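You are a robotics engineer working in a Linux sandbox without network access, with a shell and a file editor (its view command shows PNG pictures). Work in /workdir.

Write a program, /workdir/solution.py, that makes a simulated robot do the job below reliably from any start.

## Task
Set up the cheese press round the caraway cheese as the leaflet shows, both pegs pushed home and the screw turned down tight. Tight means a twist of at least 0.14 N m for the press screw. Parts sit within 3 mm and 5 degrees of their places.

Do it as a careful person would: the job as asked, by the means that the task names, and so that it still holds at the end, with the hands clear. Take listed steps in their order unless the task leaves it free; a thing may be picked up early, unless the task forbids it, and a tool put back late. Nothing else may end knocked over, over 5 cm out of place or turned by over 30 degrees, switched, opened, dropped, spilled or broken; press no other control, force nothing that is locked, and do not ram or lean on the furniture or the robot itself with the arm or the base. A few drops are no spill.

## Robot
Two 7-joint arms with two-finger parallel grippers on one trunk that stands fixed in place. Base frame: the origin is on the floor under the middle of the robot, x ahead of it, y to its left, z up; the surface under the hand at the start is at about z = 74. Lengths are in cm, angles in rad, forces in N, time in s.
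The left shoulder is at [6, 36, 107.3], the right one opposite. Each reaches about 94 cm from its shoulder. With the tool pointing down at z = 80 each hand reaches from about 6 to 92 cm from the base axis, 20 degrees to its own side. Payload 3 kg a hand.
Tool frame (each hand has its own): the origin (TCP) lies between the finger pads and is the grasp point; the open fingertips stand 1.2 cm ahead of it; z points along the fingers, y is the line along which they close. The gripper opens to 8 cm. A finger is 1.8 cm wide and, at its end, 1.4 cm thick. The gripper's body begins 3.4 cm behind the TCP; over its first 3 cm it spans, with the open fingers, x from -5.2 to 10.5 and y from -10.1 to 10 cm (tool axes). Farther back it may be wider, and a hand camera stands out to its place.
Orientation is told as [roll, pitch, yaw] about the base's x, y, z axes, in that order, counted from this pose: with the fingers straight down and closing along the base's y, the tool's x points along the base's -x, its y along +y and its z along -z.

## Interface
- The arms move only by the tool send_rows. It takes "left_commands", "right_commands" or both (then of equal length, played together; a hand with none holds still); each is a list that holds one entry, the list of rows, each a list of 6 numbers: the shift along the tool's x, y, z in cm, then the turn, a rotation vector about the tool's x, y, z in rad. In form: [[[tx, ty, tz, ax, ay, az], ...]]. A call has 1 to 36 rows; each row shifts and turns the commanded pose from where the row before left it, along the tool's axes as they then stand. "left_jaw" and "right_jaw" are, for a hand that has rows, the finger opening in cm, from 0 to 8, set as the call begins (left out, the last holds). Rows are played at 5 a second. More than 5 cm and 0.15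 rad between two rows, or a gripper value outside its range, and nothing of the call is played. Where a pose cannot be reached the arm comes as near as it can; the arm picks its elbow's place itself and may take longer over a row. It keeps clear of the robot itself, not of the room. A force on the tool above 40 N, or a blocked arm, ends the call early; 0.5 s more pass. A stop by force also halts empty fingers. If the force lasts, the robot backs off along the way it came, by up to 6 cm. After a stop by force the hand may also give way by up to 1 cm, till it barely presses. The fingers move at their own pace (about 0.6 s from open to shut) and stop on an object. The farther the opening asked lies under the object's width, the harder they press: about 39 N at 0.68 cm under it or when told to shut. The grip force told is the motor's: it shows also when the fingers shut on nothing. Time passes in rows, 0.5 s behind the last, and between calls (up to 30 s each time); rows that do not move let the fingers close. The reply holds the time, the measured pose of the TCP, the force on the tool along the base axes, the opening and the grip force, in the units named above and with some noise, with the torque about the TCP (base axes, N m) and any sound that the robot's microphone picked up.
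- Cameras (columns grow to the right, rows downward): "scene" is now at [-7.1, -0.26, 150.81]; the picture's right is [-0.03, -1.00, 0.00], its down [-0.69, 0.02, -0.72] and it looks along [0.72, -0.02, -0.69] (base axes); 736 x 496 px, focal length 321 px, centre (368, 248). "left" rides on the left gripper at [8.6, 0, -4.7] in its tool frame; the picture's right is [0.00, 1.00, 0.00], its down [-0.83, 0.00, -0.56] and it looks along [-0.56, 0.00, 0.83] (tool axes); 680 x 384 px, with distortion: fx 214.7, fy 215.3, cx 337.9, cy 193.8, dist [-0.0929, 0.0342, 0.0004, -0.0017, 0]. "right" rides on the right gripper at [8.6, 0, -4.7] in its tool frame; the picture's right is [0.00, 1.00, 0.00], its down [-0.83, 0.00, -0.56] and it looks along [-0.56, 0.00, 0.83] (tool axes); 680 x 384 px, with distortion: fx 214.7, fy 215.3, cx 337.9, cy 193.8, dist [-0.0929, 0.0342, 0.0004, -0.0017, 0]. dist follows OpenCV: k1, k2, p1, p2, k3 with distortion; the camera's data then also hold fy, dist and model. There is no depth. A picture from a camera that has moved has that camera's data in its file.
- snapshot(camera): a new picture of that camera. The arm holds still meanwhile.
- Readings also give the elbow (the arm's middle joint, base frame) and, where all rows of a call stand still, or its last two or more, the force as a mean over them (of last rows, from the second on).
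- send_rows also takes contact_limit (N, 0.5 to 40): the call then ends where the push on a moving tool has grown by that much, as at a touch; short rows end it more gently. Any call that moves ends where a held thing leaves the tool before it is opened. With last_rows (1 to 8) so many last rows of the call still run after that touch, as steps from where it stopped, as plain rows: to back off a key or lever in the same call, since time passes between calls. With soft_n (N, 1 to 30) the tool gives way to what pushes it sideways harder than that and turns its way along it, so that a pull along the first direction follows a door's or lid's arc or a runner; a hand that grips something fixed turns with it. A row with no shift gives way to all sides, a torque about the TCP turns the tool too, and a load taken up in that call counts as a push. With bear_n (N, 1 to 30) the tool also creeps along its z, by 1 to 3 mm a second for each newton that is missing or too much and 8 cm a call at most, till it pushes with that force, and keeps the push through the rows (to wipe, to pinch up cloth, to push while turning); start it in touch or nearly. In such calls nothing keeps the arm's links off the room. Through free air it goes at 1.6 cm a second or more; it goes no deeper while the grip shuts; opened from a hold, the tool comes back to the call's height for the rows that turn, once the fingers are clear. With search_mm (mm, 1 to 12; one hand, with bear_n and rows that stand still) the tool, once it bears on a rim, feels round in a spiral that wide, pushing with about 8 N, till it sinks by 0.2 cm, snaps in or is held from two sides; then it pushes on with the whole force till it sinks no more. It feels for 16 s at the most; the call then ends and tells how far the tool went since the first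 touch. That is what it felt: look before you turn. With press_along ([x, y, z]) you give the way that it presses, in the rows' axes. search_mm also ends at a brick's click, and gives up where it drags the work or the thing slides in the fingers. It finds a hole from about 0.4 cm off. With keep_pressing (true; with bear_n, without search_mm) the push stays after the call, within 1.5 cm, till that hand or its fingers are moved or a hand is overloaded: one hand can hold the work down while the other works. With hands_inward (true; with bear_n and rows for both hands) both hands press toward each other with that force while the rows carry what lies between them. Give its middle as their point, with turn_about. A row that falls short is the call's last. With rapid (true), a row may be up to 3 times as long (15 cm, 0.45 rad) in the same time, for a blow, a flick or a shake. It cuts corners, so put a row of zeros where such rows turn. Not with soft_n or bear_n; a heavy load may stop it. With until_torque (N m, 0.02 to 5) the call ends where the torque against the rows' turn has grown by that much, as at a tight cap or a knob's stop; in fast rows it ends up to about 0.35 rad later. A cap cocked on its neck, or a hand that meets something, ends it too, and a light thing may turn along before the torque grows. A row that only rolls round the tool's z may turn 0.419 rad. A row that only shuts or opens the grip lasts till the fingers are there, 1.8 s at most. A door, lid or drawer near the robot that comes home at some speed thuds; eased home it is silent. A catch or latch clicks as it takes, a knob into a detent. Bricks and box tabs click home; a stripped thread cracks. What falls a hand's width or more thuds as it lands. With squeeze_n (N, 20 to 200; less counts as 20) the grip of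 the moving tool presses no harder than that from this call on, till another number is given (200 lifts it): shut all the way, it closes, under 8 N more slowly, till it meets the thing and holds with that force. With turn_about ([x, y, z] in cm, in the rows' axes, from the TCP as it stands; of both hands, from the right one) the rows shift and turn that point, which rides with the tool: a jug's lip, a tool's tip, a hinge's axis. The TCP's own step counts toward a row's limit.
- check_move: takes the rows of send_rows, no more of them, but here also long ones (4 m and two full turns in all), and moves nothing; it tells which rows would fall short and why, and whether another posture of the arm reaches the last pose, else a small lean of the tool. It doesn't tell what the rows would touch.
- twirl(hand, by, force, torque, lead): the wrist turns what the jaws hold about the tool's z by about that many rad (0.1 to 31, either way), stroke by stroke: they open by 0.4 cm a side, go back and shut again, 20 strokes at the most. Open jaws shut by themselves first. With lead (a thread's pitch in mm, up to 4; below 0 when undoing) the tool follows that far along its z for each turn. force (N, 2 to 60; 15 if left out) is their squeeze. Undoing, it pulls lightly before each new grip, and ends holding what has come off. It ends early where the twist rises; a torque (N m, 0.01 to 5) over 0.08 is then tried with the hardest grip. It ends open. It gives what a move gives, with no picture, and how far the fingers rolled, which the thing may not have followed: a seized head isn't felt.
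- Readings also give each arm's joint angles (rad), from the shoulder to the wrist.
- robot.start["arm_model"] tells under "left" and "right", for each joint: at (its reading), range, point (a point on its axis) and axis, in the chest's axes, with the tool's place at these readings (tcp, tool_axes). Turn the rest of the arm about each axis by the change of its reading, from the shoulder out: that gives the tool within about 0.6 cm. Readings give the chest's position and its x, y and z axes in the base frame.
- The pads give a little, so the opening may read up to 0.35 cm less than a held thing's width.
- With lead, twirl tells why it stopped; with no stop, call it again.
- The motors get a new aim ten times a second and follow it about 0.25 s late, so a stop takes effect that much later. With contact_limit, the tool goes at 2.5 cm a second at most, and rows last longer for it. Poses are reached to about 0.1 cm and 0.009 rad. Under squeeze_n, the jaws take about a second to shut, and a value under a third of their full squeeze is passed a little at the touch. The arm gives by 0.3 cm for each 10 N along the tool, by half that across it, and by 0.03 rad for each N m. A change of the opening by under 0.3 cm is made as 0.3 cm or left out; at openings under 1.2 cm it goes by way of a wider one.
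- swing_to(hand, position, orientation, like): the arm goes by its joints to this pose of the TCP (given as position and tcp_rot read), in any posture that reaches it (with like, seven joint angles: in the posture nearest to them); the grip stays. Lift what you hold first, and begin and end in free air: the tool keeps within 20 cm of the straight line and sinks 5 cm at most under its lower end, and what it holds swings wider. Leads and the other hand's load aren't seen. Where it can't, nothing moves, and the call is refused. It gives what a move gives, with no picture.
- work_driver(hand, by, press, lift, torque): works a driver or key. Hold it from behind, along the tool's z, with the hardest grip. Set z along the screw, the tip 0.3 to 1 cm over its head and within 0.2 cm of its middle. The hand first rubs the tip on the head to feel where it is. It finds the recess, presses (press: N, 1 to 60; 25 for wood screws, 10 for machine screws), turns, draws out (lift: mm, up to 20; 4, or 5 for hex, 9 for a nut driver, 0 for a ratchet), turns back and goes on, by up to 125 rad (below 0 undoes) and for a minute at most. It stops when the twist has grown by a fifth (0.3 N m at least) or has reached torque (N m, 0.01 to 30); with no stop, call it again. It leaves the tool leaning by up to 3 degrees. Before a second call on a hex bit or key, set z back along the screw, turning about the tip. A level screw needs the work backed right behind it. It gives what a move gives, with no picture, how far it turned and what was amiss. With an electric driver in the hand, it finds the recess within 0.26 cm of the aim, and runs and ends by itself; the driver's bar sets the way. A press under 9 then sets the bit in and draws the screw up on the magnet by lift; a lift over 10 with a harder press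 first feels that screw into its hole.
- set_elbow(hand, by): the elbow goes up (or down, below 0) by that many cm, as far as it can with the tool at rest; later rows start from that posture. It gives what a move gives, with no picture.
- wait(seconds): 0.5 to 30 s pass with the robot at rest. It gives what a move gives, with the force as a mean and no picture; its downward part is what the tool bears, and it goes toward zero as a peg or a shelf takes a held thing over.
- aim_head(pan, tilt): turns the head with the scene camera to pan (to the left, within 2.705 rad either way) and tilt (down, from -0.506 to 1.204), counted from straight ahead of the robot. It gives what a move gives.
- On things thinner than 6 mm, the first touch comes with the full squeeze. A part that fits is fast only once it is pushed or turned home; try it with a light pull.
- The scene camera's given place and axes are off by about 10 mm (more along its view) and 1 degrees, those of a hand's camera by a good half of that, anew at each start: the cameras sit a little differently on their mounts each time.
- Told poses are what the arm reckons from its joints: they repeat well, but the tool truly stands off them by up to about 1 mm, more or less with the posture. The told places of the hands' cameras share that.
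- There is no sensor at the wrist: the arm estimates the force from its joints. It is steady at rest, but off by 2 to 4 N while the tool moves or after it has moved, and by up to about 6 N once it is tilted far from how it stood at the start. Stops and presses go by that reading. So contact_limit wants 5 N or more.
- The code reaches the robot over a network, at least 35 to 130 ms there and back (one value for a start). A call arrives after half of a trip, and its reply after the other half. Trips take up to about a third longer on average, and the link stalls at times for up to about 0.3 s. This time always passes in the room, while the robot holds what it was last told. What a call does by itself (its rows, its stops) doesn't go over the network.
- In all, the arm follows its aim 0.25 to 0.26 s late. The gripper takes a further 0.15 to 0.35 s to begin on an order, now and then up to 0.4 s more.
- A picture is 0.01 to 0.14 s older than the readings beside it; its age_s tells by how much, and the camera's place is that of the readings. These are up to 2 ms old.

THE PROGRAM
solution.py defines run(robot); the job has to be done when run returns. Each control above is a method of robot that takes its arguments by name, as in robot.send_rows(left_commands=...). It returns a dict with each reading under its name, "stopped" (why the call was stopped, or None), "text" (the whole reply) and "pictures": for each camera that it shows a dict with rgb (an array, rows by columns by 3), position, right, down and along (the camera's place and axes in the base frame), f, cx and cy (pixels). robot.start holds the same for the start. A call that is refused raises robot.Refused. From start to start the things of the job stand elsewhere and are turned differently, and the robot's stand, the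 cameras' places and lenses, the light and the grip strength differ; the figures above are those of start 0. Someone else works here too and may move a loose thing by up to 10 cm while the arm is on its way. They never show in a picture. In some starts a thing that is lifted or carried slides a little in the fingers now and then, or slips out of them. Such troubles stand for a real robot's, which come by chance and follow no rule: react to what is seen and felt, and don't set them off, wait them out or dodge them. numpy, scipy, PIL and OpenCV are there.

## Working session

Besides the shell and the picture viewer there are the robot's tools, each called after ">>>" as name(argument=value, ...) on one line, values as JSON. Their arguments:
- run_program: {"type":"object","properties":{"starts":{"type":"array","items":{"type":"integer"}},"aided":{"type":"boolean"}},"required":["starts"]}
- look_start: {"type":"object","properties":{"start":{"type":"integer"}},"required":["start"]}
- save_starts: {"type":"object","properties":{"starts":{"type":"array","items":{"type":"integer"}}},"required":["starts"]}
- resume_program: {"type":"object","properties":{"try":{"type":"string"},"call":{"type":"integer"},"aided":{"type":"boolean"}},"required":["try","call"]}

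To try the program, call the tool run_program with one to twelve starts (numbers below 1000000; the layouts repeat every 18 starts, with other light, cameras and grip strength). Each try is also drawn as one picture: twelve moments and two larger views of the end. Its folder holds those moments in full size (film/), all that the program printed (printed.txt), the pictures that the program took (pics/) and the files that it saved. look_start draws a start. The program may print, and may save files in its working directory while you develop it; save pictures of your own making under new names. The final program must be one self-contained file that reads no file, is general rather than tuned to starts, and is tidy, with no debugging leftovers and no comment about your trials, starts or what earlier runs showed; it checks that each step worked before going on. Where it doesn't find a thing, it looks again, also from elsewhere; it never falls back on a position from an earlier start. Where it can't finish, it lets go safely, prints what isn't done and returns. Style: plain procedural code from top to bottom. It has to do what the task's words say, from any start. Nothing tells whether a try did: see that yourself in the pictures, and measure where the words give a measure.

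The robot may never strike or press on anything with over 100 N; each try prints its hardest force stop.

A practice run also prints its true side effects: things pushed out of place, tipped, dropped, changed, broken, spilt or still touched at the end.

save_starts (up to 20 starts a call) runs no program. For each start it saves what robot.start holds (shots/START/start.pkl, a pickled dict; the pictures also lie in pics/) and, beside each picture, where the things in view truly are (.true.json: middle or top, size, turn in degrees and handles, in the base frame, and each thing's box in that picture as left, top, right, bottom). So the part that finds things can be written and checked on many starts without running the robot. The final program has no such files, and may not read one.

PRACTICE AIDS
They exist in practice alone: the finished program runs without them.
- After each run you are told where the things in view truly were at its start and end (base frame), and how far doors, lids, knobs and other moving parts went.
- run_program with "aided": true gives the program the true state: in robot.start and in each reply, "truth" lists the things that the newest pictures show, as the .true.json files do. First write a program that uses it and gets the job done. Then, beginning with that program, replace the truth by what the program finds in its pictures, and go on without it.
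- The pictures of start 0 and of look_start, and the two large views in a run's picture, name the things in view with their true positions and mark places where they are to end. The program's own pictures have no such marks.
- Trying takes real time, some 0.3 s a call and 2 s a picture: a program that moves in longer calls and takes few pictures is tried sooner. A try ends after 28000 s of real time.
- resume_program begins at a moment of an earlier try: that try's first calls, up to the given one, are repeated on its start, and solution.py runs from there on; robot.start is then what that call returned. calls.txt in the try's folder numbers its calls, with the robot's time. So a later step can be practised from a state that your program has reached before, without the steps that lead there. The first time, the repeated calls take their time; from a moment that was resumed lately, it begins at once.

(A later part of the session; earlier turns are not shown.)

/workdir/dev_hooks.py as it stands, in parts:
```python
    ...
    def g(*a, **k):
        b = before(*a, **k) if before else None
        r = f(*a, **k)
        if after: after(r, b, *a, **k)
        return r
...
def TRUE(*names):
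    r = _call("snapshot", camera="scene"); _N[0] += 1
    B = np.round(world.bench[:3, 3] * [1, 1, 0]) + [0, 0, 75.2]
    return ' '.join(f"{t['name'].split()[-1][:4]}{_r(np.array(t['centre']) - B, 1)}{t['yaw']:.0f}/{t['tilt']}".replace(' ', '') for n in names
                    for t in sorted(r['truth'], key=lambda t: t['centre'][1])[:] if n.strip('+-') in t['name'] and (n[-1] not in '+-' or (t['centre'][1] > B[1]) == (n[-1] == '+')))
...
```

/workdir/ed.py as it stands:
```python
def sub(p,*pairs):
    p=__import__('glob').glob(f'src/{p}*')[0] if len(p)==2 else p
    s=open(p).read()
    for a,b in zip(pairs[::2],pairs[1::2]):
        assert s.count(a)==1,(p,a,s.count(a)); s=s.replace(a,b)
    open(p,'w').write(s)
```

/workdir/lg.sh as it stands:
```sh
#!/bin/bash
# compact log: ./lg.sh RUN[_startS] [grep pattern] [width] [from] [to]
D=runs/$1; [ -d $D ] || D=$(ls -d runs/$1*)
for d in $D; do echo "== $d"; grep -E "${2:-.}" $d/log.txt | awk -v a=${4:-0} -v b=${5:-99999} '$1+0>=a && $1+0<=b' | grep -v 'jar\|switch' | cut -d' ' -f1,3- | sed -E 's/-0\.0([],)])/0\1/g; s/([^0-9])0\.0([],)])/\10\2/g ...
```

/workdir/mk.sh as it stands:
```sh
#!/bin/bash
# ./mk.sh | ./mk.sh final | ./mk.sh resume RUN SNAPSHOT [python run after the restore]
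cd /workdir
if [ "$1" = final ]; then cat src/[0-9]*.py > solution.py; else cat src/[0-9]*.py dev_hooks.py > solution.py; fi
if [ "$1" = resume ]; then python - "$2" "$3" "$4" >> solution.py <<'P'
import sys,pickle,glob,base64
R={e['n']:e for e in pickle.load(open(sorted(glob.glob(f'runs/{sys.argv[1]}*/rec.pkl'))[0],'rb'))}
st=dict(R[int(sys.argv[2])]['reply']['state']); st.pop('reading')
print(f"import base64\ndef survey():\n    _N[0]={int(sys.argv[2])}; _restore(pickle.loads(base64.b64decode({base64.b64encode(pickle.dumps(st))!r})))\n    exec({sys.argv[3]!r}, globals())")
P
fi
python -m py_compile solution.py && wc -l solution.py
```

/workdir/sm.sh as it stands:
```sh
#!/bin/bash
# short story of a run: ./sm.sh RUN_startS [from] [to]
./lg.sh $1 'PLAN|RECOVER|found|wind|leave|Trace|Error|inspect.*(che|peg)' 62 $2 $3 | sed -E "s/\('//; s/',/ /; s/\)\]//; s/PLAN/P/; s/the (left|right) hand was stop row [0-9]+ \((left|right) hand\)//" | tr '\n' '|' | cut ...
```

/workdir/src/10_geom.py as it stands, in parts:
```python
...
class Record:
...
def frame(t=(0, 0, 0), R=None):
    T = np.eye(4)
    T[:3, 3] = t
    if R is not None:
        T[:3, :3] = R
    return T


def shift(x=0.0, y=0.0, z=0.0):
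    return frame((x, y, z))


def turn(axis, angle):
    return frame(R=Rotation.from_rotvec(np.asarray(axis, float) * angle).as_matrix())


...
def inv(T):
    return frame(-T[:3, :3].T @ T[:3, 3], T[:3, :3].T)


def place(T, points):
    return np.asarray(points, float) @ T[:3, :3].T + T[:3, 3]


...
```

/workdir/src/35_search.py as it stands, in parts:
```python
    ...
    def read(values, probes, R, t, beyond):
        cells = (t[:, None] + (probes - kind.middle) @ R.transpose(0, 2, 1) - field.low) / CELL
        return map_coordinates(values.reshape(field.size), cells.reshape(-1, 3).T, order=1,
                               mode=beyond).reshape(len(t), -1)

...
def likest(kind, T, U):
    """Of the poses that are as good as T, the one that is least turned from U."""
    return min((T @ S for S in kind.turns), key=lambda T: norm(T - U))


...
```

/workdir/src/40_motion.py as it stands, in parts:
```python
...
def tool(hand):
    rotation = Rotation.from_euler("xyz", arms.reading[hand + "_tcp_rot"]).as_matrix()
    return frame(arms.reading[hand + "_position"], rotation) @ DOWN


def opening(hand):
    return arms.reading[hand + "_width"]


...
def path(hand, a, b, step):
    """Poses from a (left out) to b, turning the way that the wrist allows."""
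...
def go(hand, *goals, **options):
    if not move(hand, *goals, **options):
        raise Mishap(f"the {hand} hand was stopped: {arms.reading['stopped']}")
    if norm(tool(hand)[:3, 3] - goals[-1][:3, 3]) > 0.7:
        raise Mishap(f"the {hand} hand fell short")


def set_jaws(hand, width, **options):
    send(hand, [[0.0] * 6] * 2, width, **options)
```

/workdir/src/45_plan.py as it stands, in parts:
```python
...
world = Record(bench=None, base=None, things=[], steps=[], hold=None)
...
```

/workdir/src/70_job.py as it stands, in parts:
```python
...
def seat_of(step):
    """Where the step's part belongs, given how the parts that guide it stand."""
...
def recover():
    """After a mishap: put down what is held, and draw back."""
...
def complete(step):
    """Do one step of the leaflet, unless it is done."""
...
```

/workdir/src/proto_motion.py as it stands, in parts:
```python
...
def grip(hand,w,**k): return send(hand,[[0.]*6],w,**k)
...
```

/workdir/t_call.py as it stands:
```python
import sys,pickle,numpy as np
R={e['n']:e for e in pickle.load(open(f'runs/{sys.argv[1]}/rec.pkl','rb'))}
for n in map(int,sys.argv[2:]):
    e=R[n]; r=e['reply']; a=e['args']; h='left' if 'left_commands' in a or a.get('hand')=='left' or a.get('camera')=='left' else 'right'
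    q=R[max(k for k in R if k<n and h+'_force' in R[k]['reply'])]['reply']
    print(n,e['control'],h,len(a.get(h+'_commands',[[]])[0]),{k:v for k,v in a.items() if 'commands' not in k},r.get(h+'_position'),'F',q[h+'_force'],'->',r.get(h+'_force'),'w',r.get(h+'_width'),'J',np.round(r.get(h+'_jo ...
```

>>> run_program(starts=[101,102,103,104,105,106,107,111], aided=true)

```text
start 101: the program ran to its end; ended at 826 s after 439 calls; force stops 0; side effects: none; picture: runs/036_start101/film.png
truly, at the start (base frame, cm): whey cup middle [65.0, -18.0, 76.7], turned -90.0 degrees; drain board middle [56.4, 34.5, 76.6], turned -90.0 degrees; press post middle [73.0, -5.5, 81.7], turned -90.0 degrees; press post middle [73.0, -12.0, 81.7], turned -90.0 degrees; caraway cheese middle [65.0, -8.0, 76.9], turned -90.0 degrees; pressing board middle [73.5, 34.5, 76.6], turned -90.0 degrees; press crossbar middle [66.0, 34.5, 76.9], turned -90.0 degrees; press peg middle [55.5, -6.0, 76.8], turned -90.0 degrees; press peg middle [55.5, -13.0, 76.8], turned -90.0 degrees; press screw middle [70.7, -28.0, 75.3], turned 95.0 degrees; cheese press base middle [61.9, 11.0, 78.2], turned -90.0 degrees; dark work board middle [64.0, 11.0, 75.9], turned -90.0 degrees
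truly, at the end (base frame, cm): whey cup middle [58.3, 11.0, 78.3], turned -125.0 degrees; drain board middle [64.0, 11.0, 81.0], turned -90.0 degrees; press post middle [65.1, 19.0, 84.3], turned -91.0 degrees; press post middle [64.9, 2.9, 84.3], turned -90.0 degrees; caraway cheese middle [65.0, 11.1, 83.3], turned -90.0 degrees; pressing board middle [65.0, 10.9, 85.6], turned -91.0 degrees; press crossbar middle [65.0, 10.9, 87.9], turned -91.0 degrees; press peg middle [64.7, 18.9, 89.2], turned -90.0 degrees; press peg middle [64.4, 3.0, 89.2], turned -91.0 degrees; press screw middle [65.0, 10.9, 88.8], turned 89.0 degrees; cheese press base middle [61.9, 11.0, 78.2], turned -90.0 degrees
truly, parts that move: work kitchen light switch turns from 0 (shut) to 14 (open) degrees: 14 at the start, 14 to 14 on the way, 14 at the end; hall light switch turns from 0 (shut) to 14 (open) degrees: 14 at the start, 14 to 14 on the way, 14 at the end
The press is set up and tight.

start 102: the program ran to its end; ended at 786 s after 429 calls; force stops 0; side effects: none; picture: runs/036_start102/film.png
truly, at the start (base frame, cm): whey cup middle [65.0, -28.0, 76.7], turned -90.0 degrees; drain board middle [56.4, 24.5, 76.6], turned -90.0 degrees; press post middle [73.0, -15.5, 81.7], turned -90.0 degrees; press post middle [73.0, -22.0, 81.7], turned -90.0 degrees; caraway cheese middle [65.0, -18.0, 76.9], turned -90.0 degrees; pressing board middle [73.5, 24.5, 76.6], turned -90.0 degrees; press crossbar middle [66.0, 24.5, 76.9], turned -90.0 degrees; press peg middle [55.5, -16.0, 76.8], turned -90.0 degrees; press peg middle [55.5, -23.0, 76.8], turned -90.0 degrees; press screw middle [73.0, -29.0, 77.8], turned 0.0 degrees; cheese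 press base middle [61.9, 1.0, 78.2], turned -90.0 degrees; work kitchen light switch middle [90.1, 51.0, 110.0], turned to 14.0 degrees (shut 0.0, open 14.0); dark work board middle [64.0, 1.0, 75.9], turned -90.0 degrees
truly, at the end (base frame, cm): whey cup middle [58.4, 1.0, 78.3], turned -129.0 degrees; drain board middle [64.1, 1.0, 81.0], turned -90.0 degrees; press post middle [65.2, 8.9, 84.3], turned -90.0 degrees; press post middle [65.0, -7.1, 84.3], turned -91.0 degrees; caraway cheese middle [65.2, 1.1, 83.3], turned -89.0 degrees; pressing board middle [65.1, 1.0, 85.6], turned -91.0 degrees; press crossbar middle [65.1, 1.0, 87.9], turned -91.0 degrees; press peg middle [64.5, 9.0, 89.2], turned -90.0 degrees; press peg middle [64.5, -7.1, 89.2], turned -93.0 degrees; press screw middle [65.1, 1.0, 88.8], turned 89.0 degrees
truly, parts that move: work kitchen light switch turns from 0 (shut) to 14 (open) degrees: 14 at the start, 14 to 14 on the way, 14 at the end; hall light switch turns from 0 (shut) to 14 (open) degrees: 14 at the start, 14 to 14 on the way, 14 at the end
The press is set up and tight.

start 103: the program ran to its end; ended at 962 s after 514 calls; force stops 0; side effects: none; picture: runs/036_start103/film.png
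truly, at the start (base frame, cm): whey cup middle [70.0, -18.0, 76.7], turned -90.0 degrees; drain board middle [61.4, 34.5, 76.6], turned -90.0 degrees; press post middle [78.0, -5.5, 81.7], turned -90.0 degrees; press post middle [78.0, -12.0, 81.7], turned -90.0 degrees; caraway cheese middle [70.0, -8.0, 76.9], turned -90.0 degrees; pressing board middle [78.5, 34.5, 76.6], turned -90.0 degrees; press crossbar middle [71.0, 34.5, 76.9], turned -90.0 degrees; press peg middle [60.5, -6.0, 76.8], turned -90.0 degrees; press peg middle [60.5, -13.0, 76.8], turned -90.0 degrees; press screw middle [75.5, -26.0, 75.3], turned -64.0 degrees; cheese press base middle [66.9, 11.0, 78.2], turned -90.0 degrees; dark work board middle [69.0, 11.0, 75.9], turned -90.0 degrees; cheese press leaflet middle [95.7, -5.1, 87.3], turned -94.0 degrees
truly, at the end (base frame, cm): whey cup middle [63.3, 11.1, 78.3], turned -169.0 degrees; drain board middle [68.9, 11.1, 81.0], turned -90.0 degrees; press post middle [70.1, 18.9, 84.3], turned -90.0 degrees; press post middle [69.9, 2.9, 84.3], turned -90.0 degrees; caraway cheese middle [70.0, 10.9, 83.3], turned -90.0 degrees; pressing board middle [70.0, 11.0, 85.6], turned -91.0 degrees; press crossbar middle [70.0, 10.9, 87.9], turned -91.0 degrees; press peg middle [69.7, 18.9, 89.2], turned -91.0 degrees; press peg middle [69.4, 2.9, 89.2], turned -89.0 degrees; press screw middle [70.0, 10.9, 88.8], turned 88.0 degrees
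drain board: the left hand was stopped: stopped in row 6 (left hand): the held thing left the tool; the commanded pose is now the measured one
post: the right hand was stopped: stopped in row 1 (right hand): the held thing left the tool; the commanded pose is now the measured one
The press is set up and tight.

start 104: the program ran to its end; ended at 820 s after 436 calls; force stops 0; side effects: none; picture: runs/036_start104/film.png
truly, at the start (base frame, cm): whey cup middle [67.2, -38.0, 75.5], turned -105.0 degrees; drain board middle [56.4, 24.5, 76.6], turned -90.0 degrees; press post middle [73.0, -15.5, 81.7], turned -90.0 degrees; press post middle [73.0, -22.0, 81.7], turned -90.0 degrees; caraway cheese middle [65.0, -18.0, 76.9], turned -90.0 degrees; pressing board middle [73.5, 24.5, 76.6], turned -90.0 degrees; press crossbar middle [66.0, 24.5, 76.9], turned -90.0 degrees; press peg middle [55.5, -16.0, 76.8], turned -90.0 degrees; press peg middle [55.5, -23.0, 76.8], turned -90.0 degrees; press screw middle [65.2, -28.0, 76.5], turned -107.0 degrees; cheese press base middle [61.9, 1.0, 78.2], turned -90.0 degrees; dark work board middle [64.0, 1.0, 75.9], turned -90.0 degrees
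truly, at the end (base frame, cm): whey cup middle [58.4, 1.0, 78.3], turned 178.0 degrees; drain board middle [63.9, 1.0, 81.0], turned -90.0 degrees; press post middle [65.1, 9.0, 84.3], turned -90.0 degrees; press post middle [64.9, -7.0, 84.3], turned -91.0 degrees; caraway cheese middle [65.1, 0.9, 83.3], turned -90.0 degrees; pressing board middle [65.1, 1.1, 85.6], turned -90.0 degrees; press crossbar middle [65.0, 1.0, 87.9], turned -91.0 degrees; press peg middle [64.7, 9.0, 89.2], turned -90.0 degrees; press peg middle [64.5, -7.1, 89.2], turned -90.0 degrees; press screw middle [65.0, 1.0, 88.8], turned -149.0 degrees
truly, parts that move: hall light switch turns from 0 (shut) to 14 (open) degrees: 14 at the start, 14 to 14 on the way, 14 at the end
The press is set up and tight.

start 105: the program ran to its end; ended at 988 s after 532 calls; force stops 0; side effects: none; picture: runs/036_start105/film.png
truly, at the start (base frame, cm): whey cup middle [75.0, -23.0, 76.7], turned -90.0 degrees; drain board middle [66.4, 29.5, 76.6], turned -90.0 degrees; press post middle [83.0, -10.5, 81.7], turned -90.0 degrees; press post middle [83.0, -17.0, 81.7], turned -90.0 degrees; caraway cheese middle [75.0, -13.0, 76.9], turned -90.0 degrees; pressing board middle [83.5, 29.5, 76.6], turned -90.0 degrees; press crossbar middle [76.0, 29.5, 76.9], turned -90.0 degrees; press peg middle [65.5, -11.0, 76.8], turned -90.0 degrees; press peg middle [65.5, -18.0, 76.8], turned -90.0 degrees; press screw middle [81.0, -31.7, 75.3], turned -65.0 degrees; cheese press base middle [71.9, 6.0, 78.2], turned -90.0 degrees; dark work board middle [74.0, 6.0, 75.9], turned -90.0 degrees
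truly, at the end (base frame, cm): whey cup middle [68.4, 6.1, 78.3], turned -111.0 degrees; drain board middle [74.0, 5.9, 81.0], turned -90.0 degrees; press post middle [75.1, 14.0, 84.3], turned -91.0 degrees; press post middle [74.9, -2.0, 84.3], turned -90.0 degrees; caraway cheese middle [75.1, 5.8, 83.3], turned -90.0 degrees; pressing board middle [75.0, 6.0, 85.6], turned -92.0 degrees; press crossbar middle [75.0, 6.0, 87.9], turned -91.0 degrees; press peg middle [74.7, 14.0, 89.2], turned -92.0 degrees; press peg middle [74.3, -2.0, 89.2], turned -92.0 degrees; press screw middle [75.0, 6.0, 88.8], turned 87.0 degrees
The press is set up and tight.

start 106: the program ran to its end; ended at 906 s after 464 calls; force stops 0; side effects: none; picture: runs/036_start106/film.png
truly, at the start (base frame, cm): whey cup middle [70.0, -23.0, 76.7], turned -90.0 degrees; drain board middle [61.4, 29.5, 76.6], turned -90.0 degrees; press post middle [78.0, -10.5, 81.7], turned -90.0 degrees; press post middle [78.0, -17.0, 81.7], turned -90.0 degrees; caraway cheese middle [70.0, -13.0, 76.9], turned -90.0 degrees; pressing board middle [78.5, 29.5, 76.6], turned -90.0 degrees; press crossbar middle [71.0, 29.5, 76.9], turned -90.0 degrees; press peg middle [60.5, -11.0, 76.8], turned -90.0 degrees; press peg middle [60.5, -18.0, 76.8], turned -90.0 degrees; press screw middle [76.0, -29.7, 76.1], turned 35.0 degrees; cheese press base middle [66.9, 6.0, 78.2], turned -90.0 degrees; dark work board middle [69.0, 6.0, 75.9], turned -90.0 degrees
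truly, at the end (base frame, cm): whey cup middle [63.4, 6.0, 78.3], turned -142.0 degrees; drain board middle [69.0, 6.0, 81.0], turned -90.0 degrees; press post middle [70.1, 14.0, 84.3], turned -91.0 degrees; press post middle [69.9, -2.0, 84.3], turned -91.0 degrees; caraway cheese middle [70.0, 6.0, 83.3], turned -90.0 degrees; pressing board middle [70.0, 6.0, 85.6], turned -91.0 degrees; press crossbar middle [70.0, 5.9, 87.9], turned -91.0 degrees; press peg middle [69.6, 14.0, 89.2], turned -91.0 degrees; press peg middle [69.3, -2.1, 89.2], turned -91.0 degrees; press screw middle [70.0, 5.9, 88.8], turned 88.0 degrees
truly, parts that move: hall light switch turns from 0 (shut) to 14 (open) degrees: 14 at the start, 14 to 14 on the way, 14 at the end
post: the right hand was stopped: stopped in row 6 (right hand): the held thing left the tool; the commanded pose is now the measured one
The press is set up and tight.

start 107: the program ran to its end; ended at 905 s after 490 calls; force stops 0; side effects: none; picture: runs/036_start107/film.png
truly, at the start (base frame, cm): whey cup middle [70.3, -26.8, 75.5], turned -160.0 degrees; drain board middle [56.4, 34.5, 76.6], turned -90.0 degrees; press post middle [73.0, -5.5, 81.7], turned -90.0 degrees; press post middle [73.0, -12.0, 81.7], turned -90.0 degrees; caraway cheese middle [65.0, -8.0, 76.9], turned -90.0 degrees; pressing board middle [73.5, 34.5, 76.6], turned -90.0 degrees; press crossbar middle [66.0, 34.5, 76.9], turned -90.0 degrees; press peg middle [55.5, -6.0, 76.8], turned -90.0 degrees; press peg middle [55.5, -13.0, 76.8], turned -90.0 degrees; press screw middle [73.0, -19.0, 77.8], turned 0.0 degrees; cheese press base middle [61.9, 11.0, 78.2], turned -90.0 degrees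; dark work board middle [64.0, 11.0, 75.9], turned -90.0 degrees; cheese press leaflet middle [90.1, 1.3, 87.3], turned -92.0 degrees
truly, at the end (base frame, cm): whey cup middle [58.3, 11.0, 78.3], turned 105.0 degrees; drain board middle [64.0, 11.0, 81.0], turned -90.0 degrees; press post middle [65.2, 18.9, 84.3], turned -90.0 degrees; press post middle [64.9, 2.9, 84.3], turned -91.0 degrees; caraway cheese middle [65.1, 11.0, 83.3], turned -91.0 degrees; pressing board middle [65.0, 11.0, 85.6], turned -92.0 degrees; press crossbar middle [65.0, 11.0, 87.9], turned -91.0 degrees; press peg middle [64.6, 18.9, 89.2], turned -88.0 degrees; press peg middle [64.4, 2.9, 89.2], turned -91.0 degrees; press screw middle [65.0, 11.0, 88.8], turned 89.0 degrees; cheese press base middle [61.9, 11.0, 78.2], turned -90.0 degrees
truly, parts that move: hall light switch turns from 0 (shut) to 14 (open) degrees: 14 at the start, 14 to 14 on the way, 14 at the end
The press is set up and tight.

start 111: the program ran to its end; ended at 831 s after 431 calls; force stops 0; side effects: none; picture: runs/036_start111/film.png
truly, at the start (base frame, cm): whey cup middle [65.0, -18.0, 76.7], turned -90.0 degrees; drain board middle [56.4, 34.5, 76.6], turned -90.0 degrees; press post middle [73.0, -5.5, 81.7], turned -90.0 degrees; press post middle [73.0, -12.0, 81.7], turned -90.0 degrees; caraway cheese middle [65.0, -8.0, 76.9], turned -90.0 degrees; pressing board middle [73.5, 34.5, 76.6], turned -90.0 degrees; press crossbar middle [66.0, 34.5, 76.9], turned -90.0 degrees; press peg middle [55.5, -6.0, 76.8], turned -90.0 degrees; press peg middle [55.5, -13.0, 76.8], turned -90.0 degrees; press screw middle [75.0, -24.5, 76.4], turned -3.0 degrees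; cheese press base middle [61.9, 11.0, 78.2], turned -90.0 degrees; dark work board middle [64.0, 11.0, 75.9], turned -90.0 degrees; cheese press leaflet middle [90.4, 4.7, 87.3], turned -90.0 degrees; work kitchen light switch middle [90.1, 61.0, 110.0], turned to 14.0 degrees (shut 0.0, open 14.0)
truly, at the end (base frame, cm): whey cup middle [58.4, 11.0, 78.3], turned -132.0 degrees; drain board middle [64.0, 11.0, 81.0], turned -90.0 degrees; press post middle [65.1, 18.9, 84.3], turned -90.0 degrees; press post middle [64.9, 3.0, 84.3], turned -90.0 degrees; caraway cheese middle [65.0, 10.9, 83.3], turned -91.0 degrees; pressing board middle [65.0, 10.9, 85.6], turned -91.0 degrees; press crossbar middle [65.0, 11.0, 87.9], turned -91.0 degrees; press peg middle [64.7, 19.0, 89.2], turned -91.0 degrees; press peg middle [64.4, 3.0, 89.2], turned -92.0 degrees; press screw middle [65.0, 11.0, 88.8], turned 90.0 degrees; cheese press base middle [61.9, 11.0, 78.2], turned -90.0 degrees
truly, parts that move: work kitchen light switch turns from 0 (shut) to 14 (open) degrees: 14 at the start, 14 to 14 on the way, 14 at the end; hall light switch turns from 0 (shut) to 14 (open) degrees: 14 at the start, 14 to 14 on the way, 14 at the end
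The press is set up and tight.
```

```bash
cd /workdir; ls runs | tail -9; ./sm.sh 036_start103 50 200; ./lg.sh 036_start103 'truth press post' 90 90 170 | head -8; ./sm.sh 036_start106 70 160; ./lg.sh 036_start106 'truth press post' 90 70 160 | head; ./sm.sh 036_start105 110; python t_tq.py 036 >/dev/null
```

```text
035_start86
036_start101
036_start102
036_start103
036_start104
036_start105
036_start106
036_start107
036_start111
== runs/036_start103|56 P drain board [left .9,5.78,0 |62 RECOVER : the held |75 found drain board [-8.64,23.63,1.34] [-.02,0,1.0]|75 P drain board [left .9,5.78,0 |95 P post [left 1.4,1.74,20 |114 P post [right 1.2,1.74,20 |122 RECOVER : the he|141 found post [8.02,-22.91,6.47] [-.01,-.01,1.0]|141 P post [right 1.2,1.74,20 |160 P cheese [right .7,5.0,0 rest|186 found cheese [-24.02,-8.06,.44] [-.01,0,1.0]|186 P cheese [left 2.8,4.4,20 |

== runs/036_start103
101 truth press post [8.02,-16.45,10.5] (-89.0,0)
105 truth press post [.02,8.15,12.2] (-90.0,1)
110 truth press post [.12,8.05,9.1] (-90.0,0)
147 truth press post [8.02,-22.95,10.5] (-90.0,0)
151 truth press post [.12,-7.95,12.2] (-90.0,1)
156 truth press post [.02,-7.95,9.1] (-91.0,0)
== runs/036_start106|77 P post [right 1.4,1.74,20 |84 RECOVER : the hel|95 found post [7.99,-16.53,6.54] [0,0,1.0]|95 P post [right 1.4,1.74,20 |114 P post [right 1.2,1.74,20 |133 P cheese [right 3.6,5.0,10 |153 inspect che[.01,.09,.02]|153 P pressing board [left .9,5.78,0 |

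== runs/036_start106
101 truth press post [8.0,-16.63,10.64] (-90.0,0)
105 truth press post [0,7.97,12.34] (-90.0,0)
110 truth press post [0,8.07,9.14] (-90.0,0)
120 truth press post [8.0,-23.03,10.54] (-91.0,0)
124 truth press post [.1,-7.93,12.34] (-90.0,0)
129 truth press post [0,-8.13,9.14] (-90.0,0)
== runs/036_start105|117 P cheese [right .7,5.0,0 rest|139 found cheese [-24.11,-7.95,.5] [0,0,1.0]|139 P cheese [left 3.1,4.4,20 |160 inspect che[.16,.1,.01]|160 P cheese [left 6.2,4.4,20 |175 inspect che[.17,.09,.01]|175 P pressing board [left 1.2,5.78,0 |195 P crossbar [left .8,3.58,0 |215 P peg [left 1.3,1.39,0 |247 inspect peg[.03,-.06,.01]|247 P peg [right 1.4,1.39,0 |279 inspect peg[.06,-.06,.0]|279 P screw [right 3.1,1.4,13 rest|300 found screw [-24.02,-8.02,.08] [.48,-.84,-.24]|300 P screw [right 4.2,5.0,50 |401 wind left 13 -.04 .5|408 inspect peg[.04,.01,.01] peg[.07,.18,.01] scr[.01,.03,.01]|421 inspect peg[.05,.02,.01]|461 leave -.049|470 inspect cup[.09,.11,.0] dra[.05,.08,.02] pos[.05,.06,.01] |476 leave .497|478 wind left 1 .15 .5|484 inspect peg[.03,.02,.0] peg[.03,.05,.01] scr[.02,.01,.01]|520 leave -.003|528 inspect cup[.1,.1,.0] dra[.03,.1,.01] pos[.04,.04,.01] pos|
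```

View /workdir/v/tq.png

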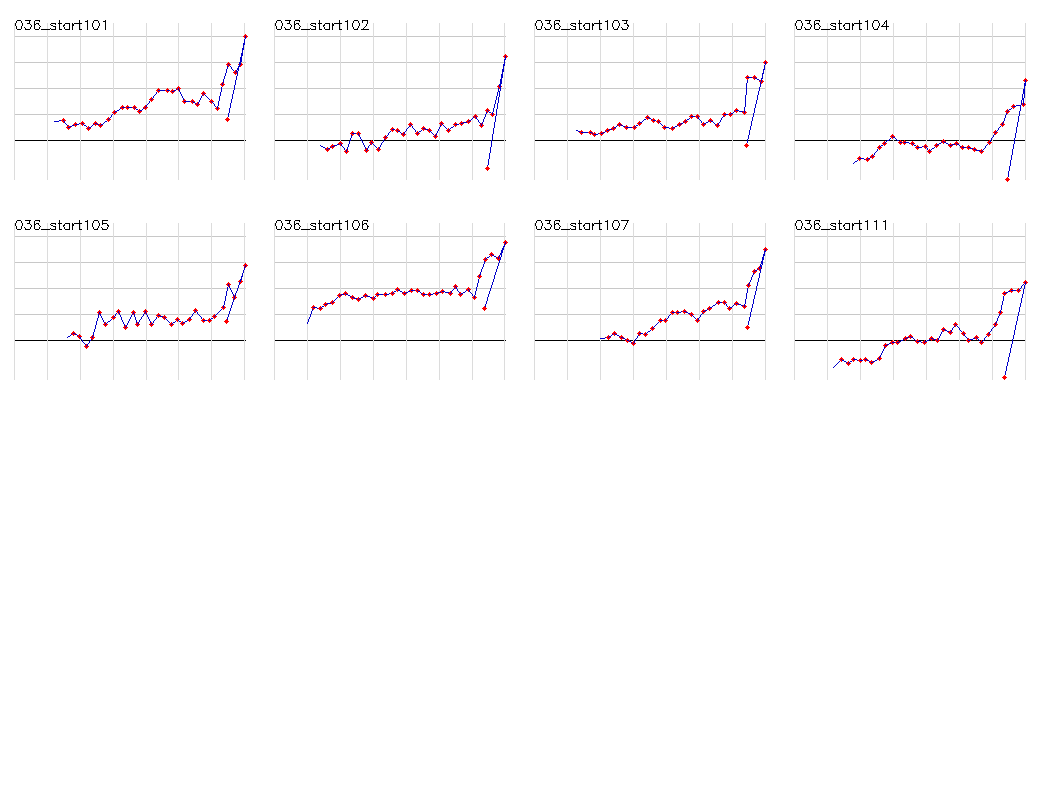

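```bash
cd /workdir && ./lg.sh 036_start105 . 120 140 176; python t_call.py 036_start105 163 164 165 166 167 168 | cut -c1-200; ./mk.sh resume 036_start106 101 "
h=world.hold; s=world.steps[2]
go(h.hand, shift(-2,-1,0) @ tool(h.hand)); set_jaws(h.hand,4); recover(); s.thing.sure=False; print(TRUE('post'))
complete(s); complete(world.steps[3]); print(TRUE('post','base','cup','drain')); raise SystemExit"
```

```text
== runs/036_start105
142 confirm [.98,1.0] [.05,.02,-.02,0,.01,0]
144 picked 4.05 4.3999999999999995 [.05,.02,.04,0,0,0]
146 truth caraway cheese [-24.11,-8.03,4.49] (180.0,0)
146 held .96 [-.19,-.01,.1,0,.01,0]
150 truth caraway cheese [.09,-.03,9.29] (-90.0,1)
150 held .88 [-.08,-.01,.05,0,0,0]
150 drift [0,.01,0] [0,.002,0]
151 push short -.22 [-.07,-.02,-.22] [0,1.0,0]
156 truth caraway cheese [-.11,-.13,8.09] (-90.0,0)
160 inspect che[.16,.1,.01]
160 PLAN cheese [('left',6.2,4.4,20)] 
162 drift [.01,-.04,.04] [0,.003,0]
164 picked 4.15 4.3999999999999995 [-.16,.01,.03,0,0,0]
166 push short .01 [.04,0,.01] [0,1.0,5.0]
171 truth caraway cheese [.09,-.13,8.09] (-89.0,0)
175 inspect che[.17,.09,.01]
175 PLAN pressing board [('left',1.2,5.78,0)] 
163 send_rows left 12 {'contact_limit': 6.0} [75.0, 4.8, 84.96] F [0.2, 0.9, 1.7] -> [-0.1, 1.1, 2.0] w 6.17 J [0.5, 0.9, -0.1, 1.4, 0.6, 0.9, 1.6] 
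164 send_rows left 2 {'squeeze_n': 20, 'left_jaw': 0.0} [74.97, 4.81, 84.93] F [-0.1, 1.1, 2.0] -> [-0.6, 0.6, 0.6] w 4.15 J [0.5, 0.9, -0.1, 1.4, 0.6, 0.9, 1.6] 
165 send_rows left 1 {'contact_limit': 10} [75.08, 4.81, 84.98] F [-0.6, 0.6, 0.6] -> [-0.5, 0.6, 1.0] w 4.12 J [0.5, 0.9, -0.1, 1.4, 0.6, 0.9, 1.6] 
166 send_rows left 2 {'contact_limit': 6.0} [75.09, 4.8, 84.91] F [-0.5, 0.6, 1.0] -> [-0.4, 1.2, 4.7] w 4.12 J [0.5, 0.9, -0.1, 1.4, 0.6, 0.9, 1.6] 
167 send_rows left 2 {'left_jaw': 5.85} [75.08, 4.8, 84.69] F [-0.4, 1.2, 4.7] -> [0.4, 1.1, 2.0] w 5.83 J [0.5, 0.9, -0.1, 1.4, 0.6, 0.9, 1.6] 
168 send_rows left 12 {'contact_limit': 10} [75.04, 6.85, 90.29] F [0.4, 1.1, 2.0] -> [0.1, 1.4, 0.6] w 5.83 J [0.5, 0.8, -0.2, 1.4, 0.6, 0.9, 1.6] 
1635 solution.py
```

>>> resume_program(try="036_start106", call=101, aided=true)

```text
start 106: the program ran to its end; ended at 370 s after 79 calls; force stops 0; side effects: none; picture: runs/037_start106/film.png
truly, at the start (base frame, cm): whey cup middle [70.0, -23.0, 76.7], turned -90.0 degrees; drain board middle [61.4, 29.5, 76.6], turned -90.0 degrees; press post middle [78.0, -10.5, 81.7], turned -90.0 degrees; press post middle [78.0, -17.0, 81.7], turned -90.0 degrees; caraway cheese middle [70.0, -13.0, 76.9], turned -90.0 degrees; pressing board middle [78.5, 29.5, 76.6], turned -90.0 degrees; press crossbar middle [71.0, 29.5, 76.9], turned -90.0 degrees; press peg middle [60.5, -11.0, 76.8], turned -90.0 degrees; press peg middle [60.5, -18.0, 76.8], turned -90.0 degrees; press screw middle [76.0, -29.7, 76.1], turned 35.0 degrees; cheese press base middle [66.9, 6.0, 78.2], turned -90.0 degrees; dark work board middle [69.0, 6.0, 75.9], turned -90.0 degrees
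truly, at the end (base frame, cm): whey cup middle [63.4, 6.0, 78.3], turned -142.0 degrees; drain board middle [69.0, 6.1, 81.0], turned -90.0 degrees; press post middle [70.1, 14.1, 84.3], turned 90.0 degrees; press post middle [70.0, -1.9, 84.3], turned -89.0 degrees; caraway cheese middle [70.0, -13.0, 76.9], turned -90.0 degrees; pressing board middle [78.5, 29.5, 76.6], turned -90.0 degrees; press crossbar middle [71.0, 29.5, 76.9], turned -90.0 degrees; press peg middle [60.5, -11.0, 76.8], turned -90.0 degrees; press peg middle [60.5, -18.0, 76.8], turned -90.0 degrees; press screw middle [76.0, -29.7, 76.1], turned 35.0 degrees; cheese press base middle [66.9, 6.0, 78.2], turned -90.0 degrees; dark work board middle [69.0, 6.0, 75.9], turned -90.0 degrees; cheese press leaflet middle [95.8, 5.0, 87.3], turned -93.0 degrees
post[8.0,-23.0,6.5]-90/0 post[-2.6,-16.8,4.6]-125/90
post[0.0,-7.9,9.1]-89/0 post[0.1,8.1,9.1]90/0 base[-3.1,0.0,3.0]-90/0 cup[-6.6,0.0,3.1]-142/0 boar[-1.0,0.1,5.8]-90/0
```

```bash
cd /workdir && python - <<'E'
from ed import sub
sub('60','''    world.hold = Record(hand=hand, thing=thing, pose=inv(carry.grip.pose), width=opening(hand))
''','''    x, _, z = place(inv(tool(hand)), T[:3, 3])
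    world.hold = Record(hand=hand, thing=thing, pose=shift(x, 0, z) @ inv(carry.grip.pose), width=opening(hand))
''')
E
cat > t_slip.py <<'E'
import sys,pickle,glob,numpy as np
for f in [f for d in sys.argv[1:] for f in sorted(glob.glob(f'runs/{d}*/rec.pkl'))]:
    if 'left the tool' not in open(f.replace('rec.pkl','log.txt')).read(): continue
    R=pickle.load(open(f,'rb')); g=None
    for e in R:
        if 'squeeze_n' in e['args']: g=e
        r=e['reply']
        if 'left the tool' in (r.get('stopped') or ''):
            h='left' if 'left_commands' in e['args'] else 'right'; q=g['reply']
            print(f.split('/')[1],e['n'],'w',q[h+'_width'],'dt',round(r['time_s']-q['time_s'],1),'calls',e['n']-g['n'],'moved',np.round(np.subtract(r[h+'_position'],q[h+'_position']),1),r['stopped'][11:17])
E
python t_slip.py 026 031 034 035 036; ./lg.sh 034_start54 . 130 153 164; python t_call.py 034_start54 160 161 162 163 | cut -c1-170
```

```text
026_start8 122 w 4.64 dt 2.3 calls 1 moved [ 0.1 -0.1  4. ] row 6 
034_start54 163 w 5.74 dt 7.2 calls 5 moved [ -8.3 -23.5  17.5] row 1 
034_start59 148 w 4.09 dt 3.8 calls 3 moved [ 0.  0. 13.] row 5 
034_start63 42 w 4.85 dt 2.0 calls 1 moved [-0.   0.   3.6] row 6 
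034_start63 81 w 5.74 dt 4.5 calls 4 moved [ 2.  -6.1  7.1] row 3 
034_start63 210 w 3.6 dt 1.4 calls 1 moved [0.  0.  2.9] row 5 
035_start74 42 w 4.8 dt 1.8 calls 1 moved [-0.  0.  4.] row 6 
035_start74 183 w 5.74 dt 1.4 calls 1 moved [-0.  -0.1  2.9] row 5 
035_start74 201 w 5.74 dt 4.1 calls 3 moved [ 0.1  0.1 13.8] row 6 
036_start103 62 w 5.71 dt 1.7 calls 1 moved [-0.  -0.1  4.1] row 6 
036_start103 122 w 1.8 dt 3.6 calls 3 moved [0.  0.  4.4] row 1 
036_start106 84 w 1.79 dt 1.9 calls 1 moved [ 0.1 -0.1  3.9] row 6 
== runs/034_start54
153 inspect che[.04,.06,.02]
153 PLAN pressing board [('left',.9,5.78,0)] 
156 confirm [.97,.82] [-.06,.06,-.11,.01,0,0]
158 picked 5.74 5.78 [.04,-.09,-.14,0,0,0]
160 truth pressing board [8.35,23.51,5.47] (-90.0,0)
160 held .98 [-.02,-.03,.18,.01,0,0]
163 stop row 1 (left hand): the held thing left the tool; the commanded pose is now the 
163 RECOVER the left hand was stop row 1 (left hand): the held thing left the tool; the commanded pose is now the measured one
160 snapshot left 0 {'camera': 'left'} None F [-0.7, 0.2, -2.5] -> None w None J [] 
161 send_rows left 7 {} [73.23, 24.52, 95.0] F [-0.7, 0.2, -2.5] -> [-1.3, -0.9, -2.3] w 5.74 J [0.4, 0.5, -0.2, 1.6, 0.1, 1.0, -1.5] 
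162 send_rows left 9 {} [65.04, 1.03, 95.03] F [-1.3, -0.9, -2.3] -> [-0.8, 0.2, 0.5] w 4.73 J [0.7, 0.5, -0.2, 1.6, 0.1, 1.0, -1.1] 
163 send_rows left 5 {'contact_limit': 10} [65.0, 0.93, 95.06] F [-0.8, 0.2, 0.5] -> [-0.7, 0.1, 1.1] w 4.62 J [0.7, 0.5, -0.2, 1.6, 0.1, 1.0, -1.1]  (left hand): the hel
```

```bash
cd /workdir && cat > drop.sh <<'E'
#!/bin/bash
# ./drop.sh RUN SNAPSHOT STEP FRACTION : open the fingers part of the way to the seat, then let the program go on
./mk.sh resume $1 $2 "
h=world.hold; s=world.steps[$3]; a=tool(h.hand); T=seat_of(s); b=frame((s.depth+1.5)*T[:3,2])@likest(h.thing.kind,T,h.thing.pose)@inv(h.pose)
z=max(b[2,3],a[2,3])+${5:-0}; a2=shift(z=z-a[2,3])@a; P=path(h.hand,a2,shift(z=z-b[2,3])@b,1.0)
go(h.hand,a2,P[int($4*(len(P)-1))]); set_jaws(h.hand,min(8,h.width+2)); recover(); s.thing.sure=False; print(TRUE(s.name))
try: complete(s)
except Stuck as e: print(e)
print(TRUE('cup','drain','post','caraway','pressing','crossbar','peg','screw','base')); raise SystemExit"
E
chmod +x drop.sh; ./lg.sh 036_start106 'PLAN|held' 30 | awk '/PLAN/{p=$3; getline; printf "%s:%s ", p, $1}'; ./lg.sh 036_start105 'PLAN|held' 30 | awk '/PLAN/{p=$3; getline; printf "%s:%s ", p, $1}'
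```

```text
cup:43 drain:63 post:84 post:101 post:120 cheese:140 pressing:160 crossbar:181 peg:201 peg:233 screw:264 screw:287 cup:43 drain:63 post:85 post:104 cheese:124 cheese:146 cheese:175 crossbar:202 peg:222 peg:254 screw:285 screw:306 
```

```bash
cd /workdir && ./drop.sh 036_start106 160 5 0.7
```

```text
1636 solution.py
```

>>> resume_program(try="036_start106", call=160, aided=true)

```text
start 106: the program ran to its end; ended at 850 s after 245 calls; force stops 0; side effects: none; picture: runs/038_start106/film.png
truly, at the start (base frame, cm): whey cup middle [70.0, -23.0, 76.7], turned -90.0 degrees; drain board middle [61.4, 29.5, 76.6], turned -90.0 degrees; press post middle [78.0, -10.5, 81.7], turned -90.0 degrees; press post middle [78.0, -17.0, 81.7], turned -90.0 degrees; caraway cheese middle [70.0, -13.0, 76.9], turned -90.0 degrees; pressing board middle [78.5, 29.5, 76.6], turned -90.0 degrees; press crossbar middle [71.0, 29.5, 76.9], turned -90.0 degrees; press peg middle [60.5, -11.0, 76.8], turned -90.0 degrees; press peg middle [60.5, -18.0, 76.8], turned -90.0 degrees; press screw middle [76.0, -29.7, 76.1], turned 35.0 degrees; cheese press base middle [66.9, 6.0, 78.2], turned -90.0 degrees; dark work board middle [69.0, 6.0, 75.9], turned -90.0 degrees
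truly, at the end (base frame, cm): whey cup middle [63.4, 6.0, 78.3], turned -142.0 degrees; drain board middle [69.0, 6.1, 81.0], turned -90.0 degrees; press post middle [70.0, 14.0, 84.3], turned -90.0 degrees; press post middle [70.0, -2.1, 84.3], turned -90.0 degrees; caraway cheese middle [70.0, 6.0, 83.3], turned -90.0 degrees; pressing board middle [81.0, 12.4, 75.8], turned -75.0 degrees; press crossbar middle [71.0, 29.5, 76.9], turned -90.0 degrees; press peg middle [60.5, -10.9, 76.8], turned -91.0 degrees; press peg middle [60.5, -17.9, 76.8], turned -91.0 degrees; press screw middle [76.0, -29.7, 76.1], turned 35.0 degrees; cheese press base middle [66.9, 6.0, 78.2], turned -90.0 degrees; dark work board middle [69.0, 6.0, 75.9], turned -90.0 degrees; cheese press leaflet middle [95.9, 4.9, 87.3], turned -93.0 degrees
truly, parts that move: work kitchen light switch turns from 0 (shut) to 14 (open) degrees: 14 at the start, 14 to 14 on the way, 14 at the end; hall light switch turns from 0 (shut) to 14 (open) degrees: 14 at the start, 14 to 14 on the way, 14 at the end
boar[11.0,6.4,0.6]-75/0
pressing board: there is no way to grip the pressing board
pressing board: there is no way to grip the pressing board
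pressing board: there is no way to grip the pressing board
pressing board: there is no way to grip the pressing board
pressing board: there is no way to grip the pressing board
pressing board: there is no way to grip the pressing board
pressing board: there is no way to grip the pressing board
pressing board: there is no way to grip the pressing board
pressing board: there is no way to grip the pressing board
pressing board: there is no way to grip the pressing board
pressing board: there is no way to grip the pressing board
the pressing board could not be fitted
cup[-6.6,0.0,3.1]-142/0 boar[-1.0,0.1,5.8]-90/0 post[0.0,-8.1,9.1]-90/0 post[0.0,8.0,9.1]-90/0 chee[0.0,0.0,8.1]-90/0 boar[11.0,6.4,0.6]-75/0 cros[1.0,23.5,1.7]-90/0 peg[-9.5,-23.9,1.6]-91/91 peg[-9.5,-16.9,1.6]-91/91 scre[6.0,-35.7,0.9]35/116 base[-3.1,0.0,3.0]-90/0
```

```bash
cd /workdir && python - <<'E'
from ed import sub
sub('25','''[((0, y, 1.0), X, 5.78, 0) for y in (-2.5, 2.5)], likes=[turn(Z, np.pi)]),''','''along_board(1.0, 5.78, 2.5, 5), likes=[turn(Z, np.pi)]),''',
'[((0, 0, 1.0), X, 5.78, 0)]','along_board(1.0, 5.78, 0, 4.5, 9)','[((0, 0, 1.2), X, 3.58, 0)]','along_board(1.2, 3.58, 0, 4.5, 9)',
'''def make_kind(''','''def along_board(height, width, *offsets):
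    """Sites on a board, at these offsets from its middle. The first is the best, the others are for tight spots."""
    return [((0, y, height), X, width, 2.0 * i) for i, offset in enumerate(offsets) for y in sorted({-offset, offset})]


def make_kind(''')
E
./drop.sh 036_start106 160 5 0.7
```

```text
1641 solution.py
```

>>> resume_program(try="036_start106", call=160, aided=true)

```text
start 106: the program ran to its end; ended at 903 s after 240 calls; force stops 0; side effects: none; picture: runs/039_start106/film.png
truly, at the start (base frame, cm): whey cup middle [70.0, -23.0, 76.7], turned -90.0 degrees; drain board middle [61.4, 29.5, 76.6], turned -90.0 degrees; press post middle [78.0, -10.5, 81.7], turned -90.0 degrees; press post middle [78.0, -17.0, 81.7], turned -90.0 degrees; caraway cheese middle [70.0, -13.0, 76.9], turned -90.0 degrees; pressing board middle [78.5, 29.5, 76.6], turned -90.0 degrees; press crossbar middle [71.0, 29.5, 76.9], turned -90.0 degrees; press peg middle [60.5, -11.0, 76.8], turned -90.0 degrees; press peg middle [60.5, -18.0, 76.8], turned -90.0 degrees; press screw middle [76.0, -29.7, 76.1], turned 35.0 degrees; cheese press base middle [66.9, 6.0, 78.2], turned -90.0 degrees; dark work board middle [69.0, 6.0, 75.9], turned -90.0 degrees
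truly, at the end (base frame, cm): whey cup middle [63.4, 6.0, 78.3], turned -142.0 degrees; drain board middle [69.0, 6.1, 81.0], turned -90.0 degrees; press post middle [70.0, 14.0, 84.3], turned -90.0 degrees; press post middle [70.0, -2.1, 84.3], turned -90.0 degrees; caraway cheese middle [70.0, 6.0, 83.3], turned -90.0 degrees; pressing board middle [78.6, 11.7, 75.8], turned -76.0 degrees; press crossbar middle [71.0, 29.5, 76.9], turned -90.0 degrees; press peg middle [60.5, -10.9, 76.8], turned -91.0 degrees; press peg middle [60.5, -17.9, 76.8], turned -91.0 degrees; press screw middle [76.0, -29.7, 76.1], turned 35.0 degrees; cheese press base middle [66.9, 6.0, 78.2], turned -90.0 degrees; dark work board middle [69.0, 6.0, 75.9], turned -90.0 degrees; cheese press leaflet middle [95.8, 5.0, 87.3], turned -93.0 degrees
truly, parts that move: work kitchen light switch turns from 0 (shut) to 14 (open) degrees: 14 at the start, 14 to 14 on the way, 14 at the end; hall light switch turns from 0 (shut) to 14 (open) degrees: 14 at the start, 14 to 14 on the way, 14 at the end
boar[8.6,5.7,0.6]-76/0
pressing board: there is no way to grip the pressing board
pressing board: there is no way to grip the pressing board
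pressing board: there is no way to grip the pressing board
pressing board: there is no way to grip the pressing board
pressing board: there is no way to grip the pressing board
pressing board: there is no way to grip the pressing board
pressing board: there is no way to grip the pressing board
pressing board: there is no way to grip the pressing board
pressing board: there is no way to grip the pressing board
pressing board: there is no way to grip the pressing board
pressing board: there is no way to grip the pressing board
the pressing board could not be fitted
cup[-6.6,0.0,3.1]-142/0 boar[-1.0,0.1,5.8]-90/0 post[0.0,-8.1,9.1]-90/0 post[0.0,8.0,9.1]-90/0 chee[0.0,0.0,8.1]-90/0 boar[8.6,5.7,0.6]-76/0 cros[1.0,23.5,1.7]-90/0 peg[-9.5,-23.9,1.6]-91/91 peg[-9.5,-16.9,1.6]-91/91 scre[6.0,-35.7,0.9]35/116 base[-3.1,0.0,3.0]-90/0
```

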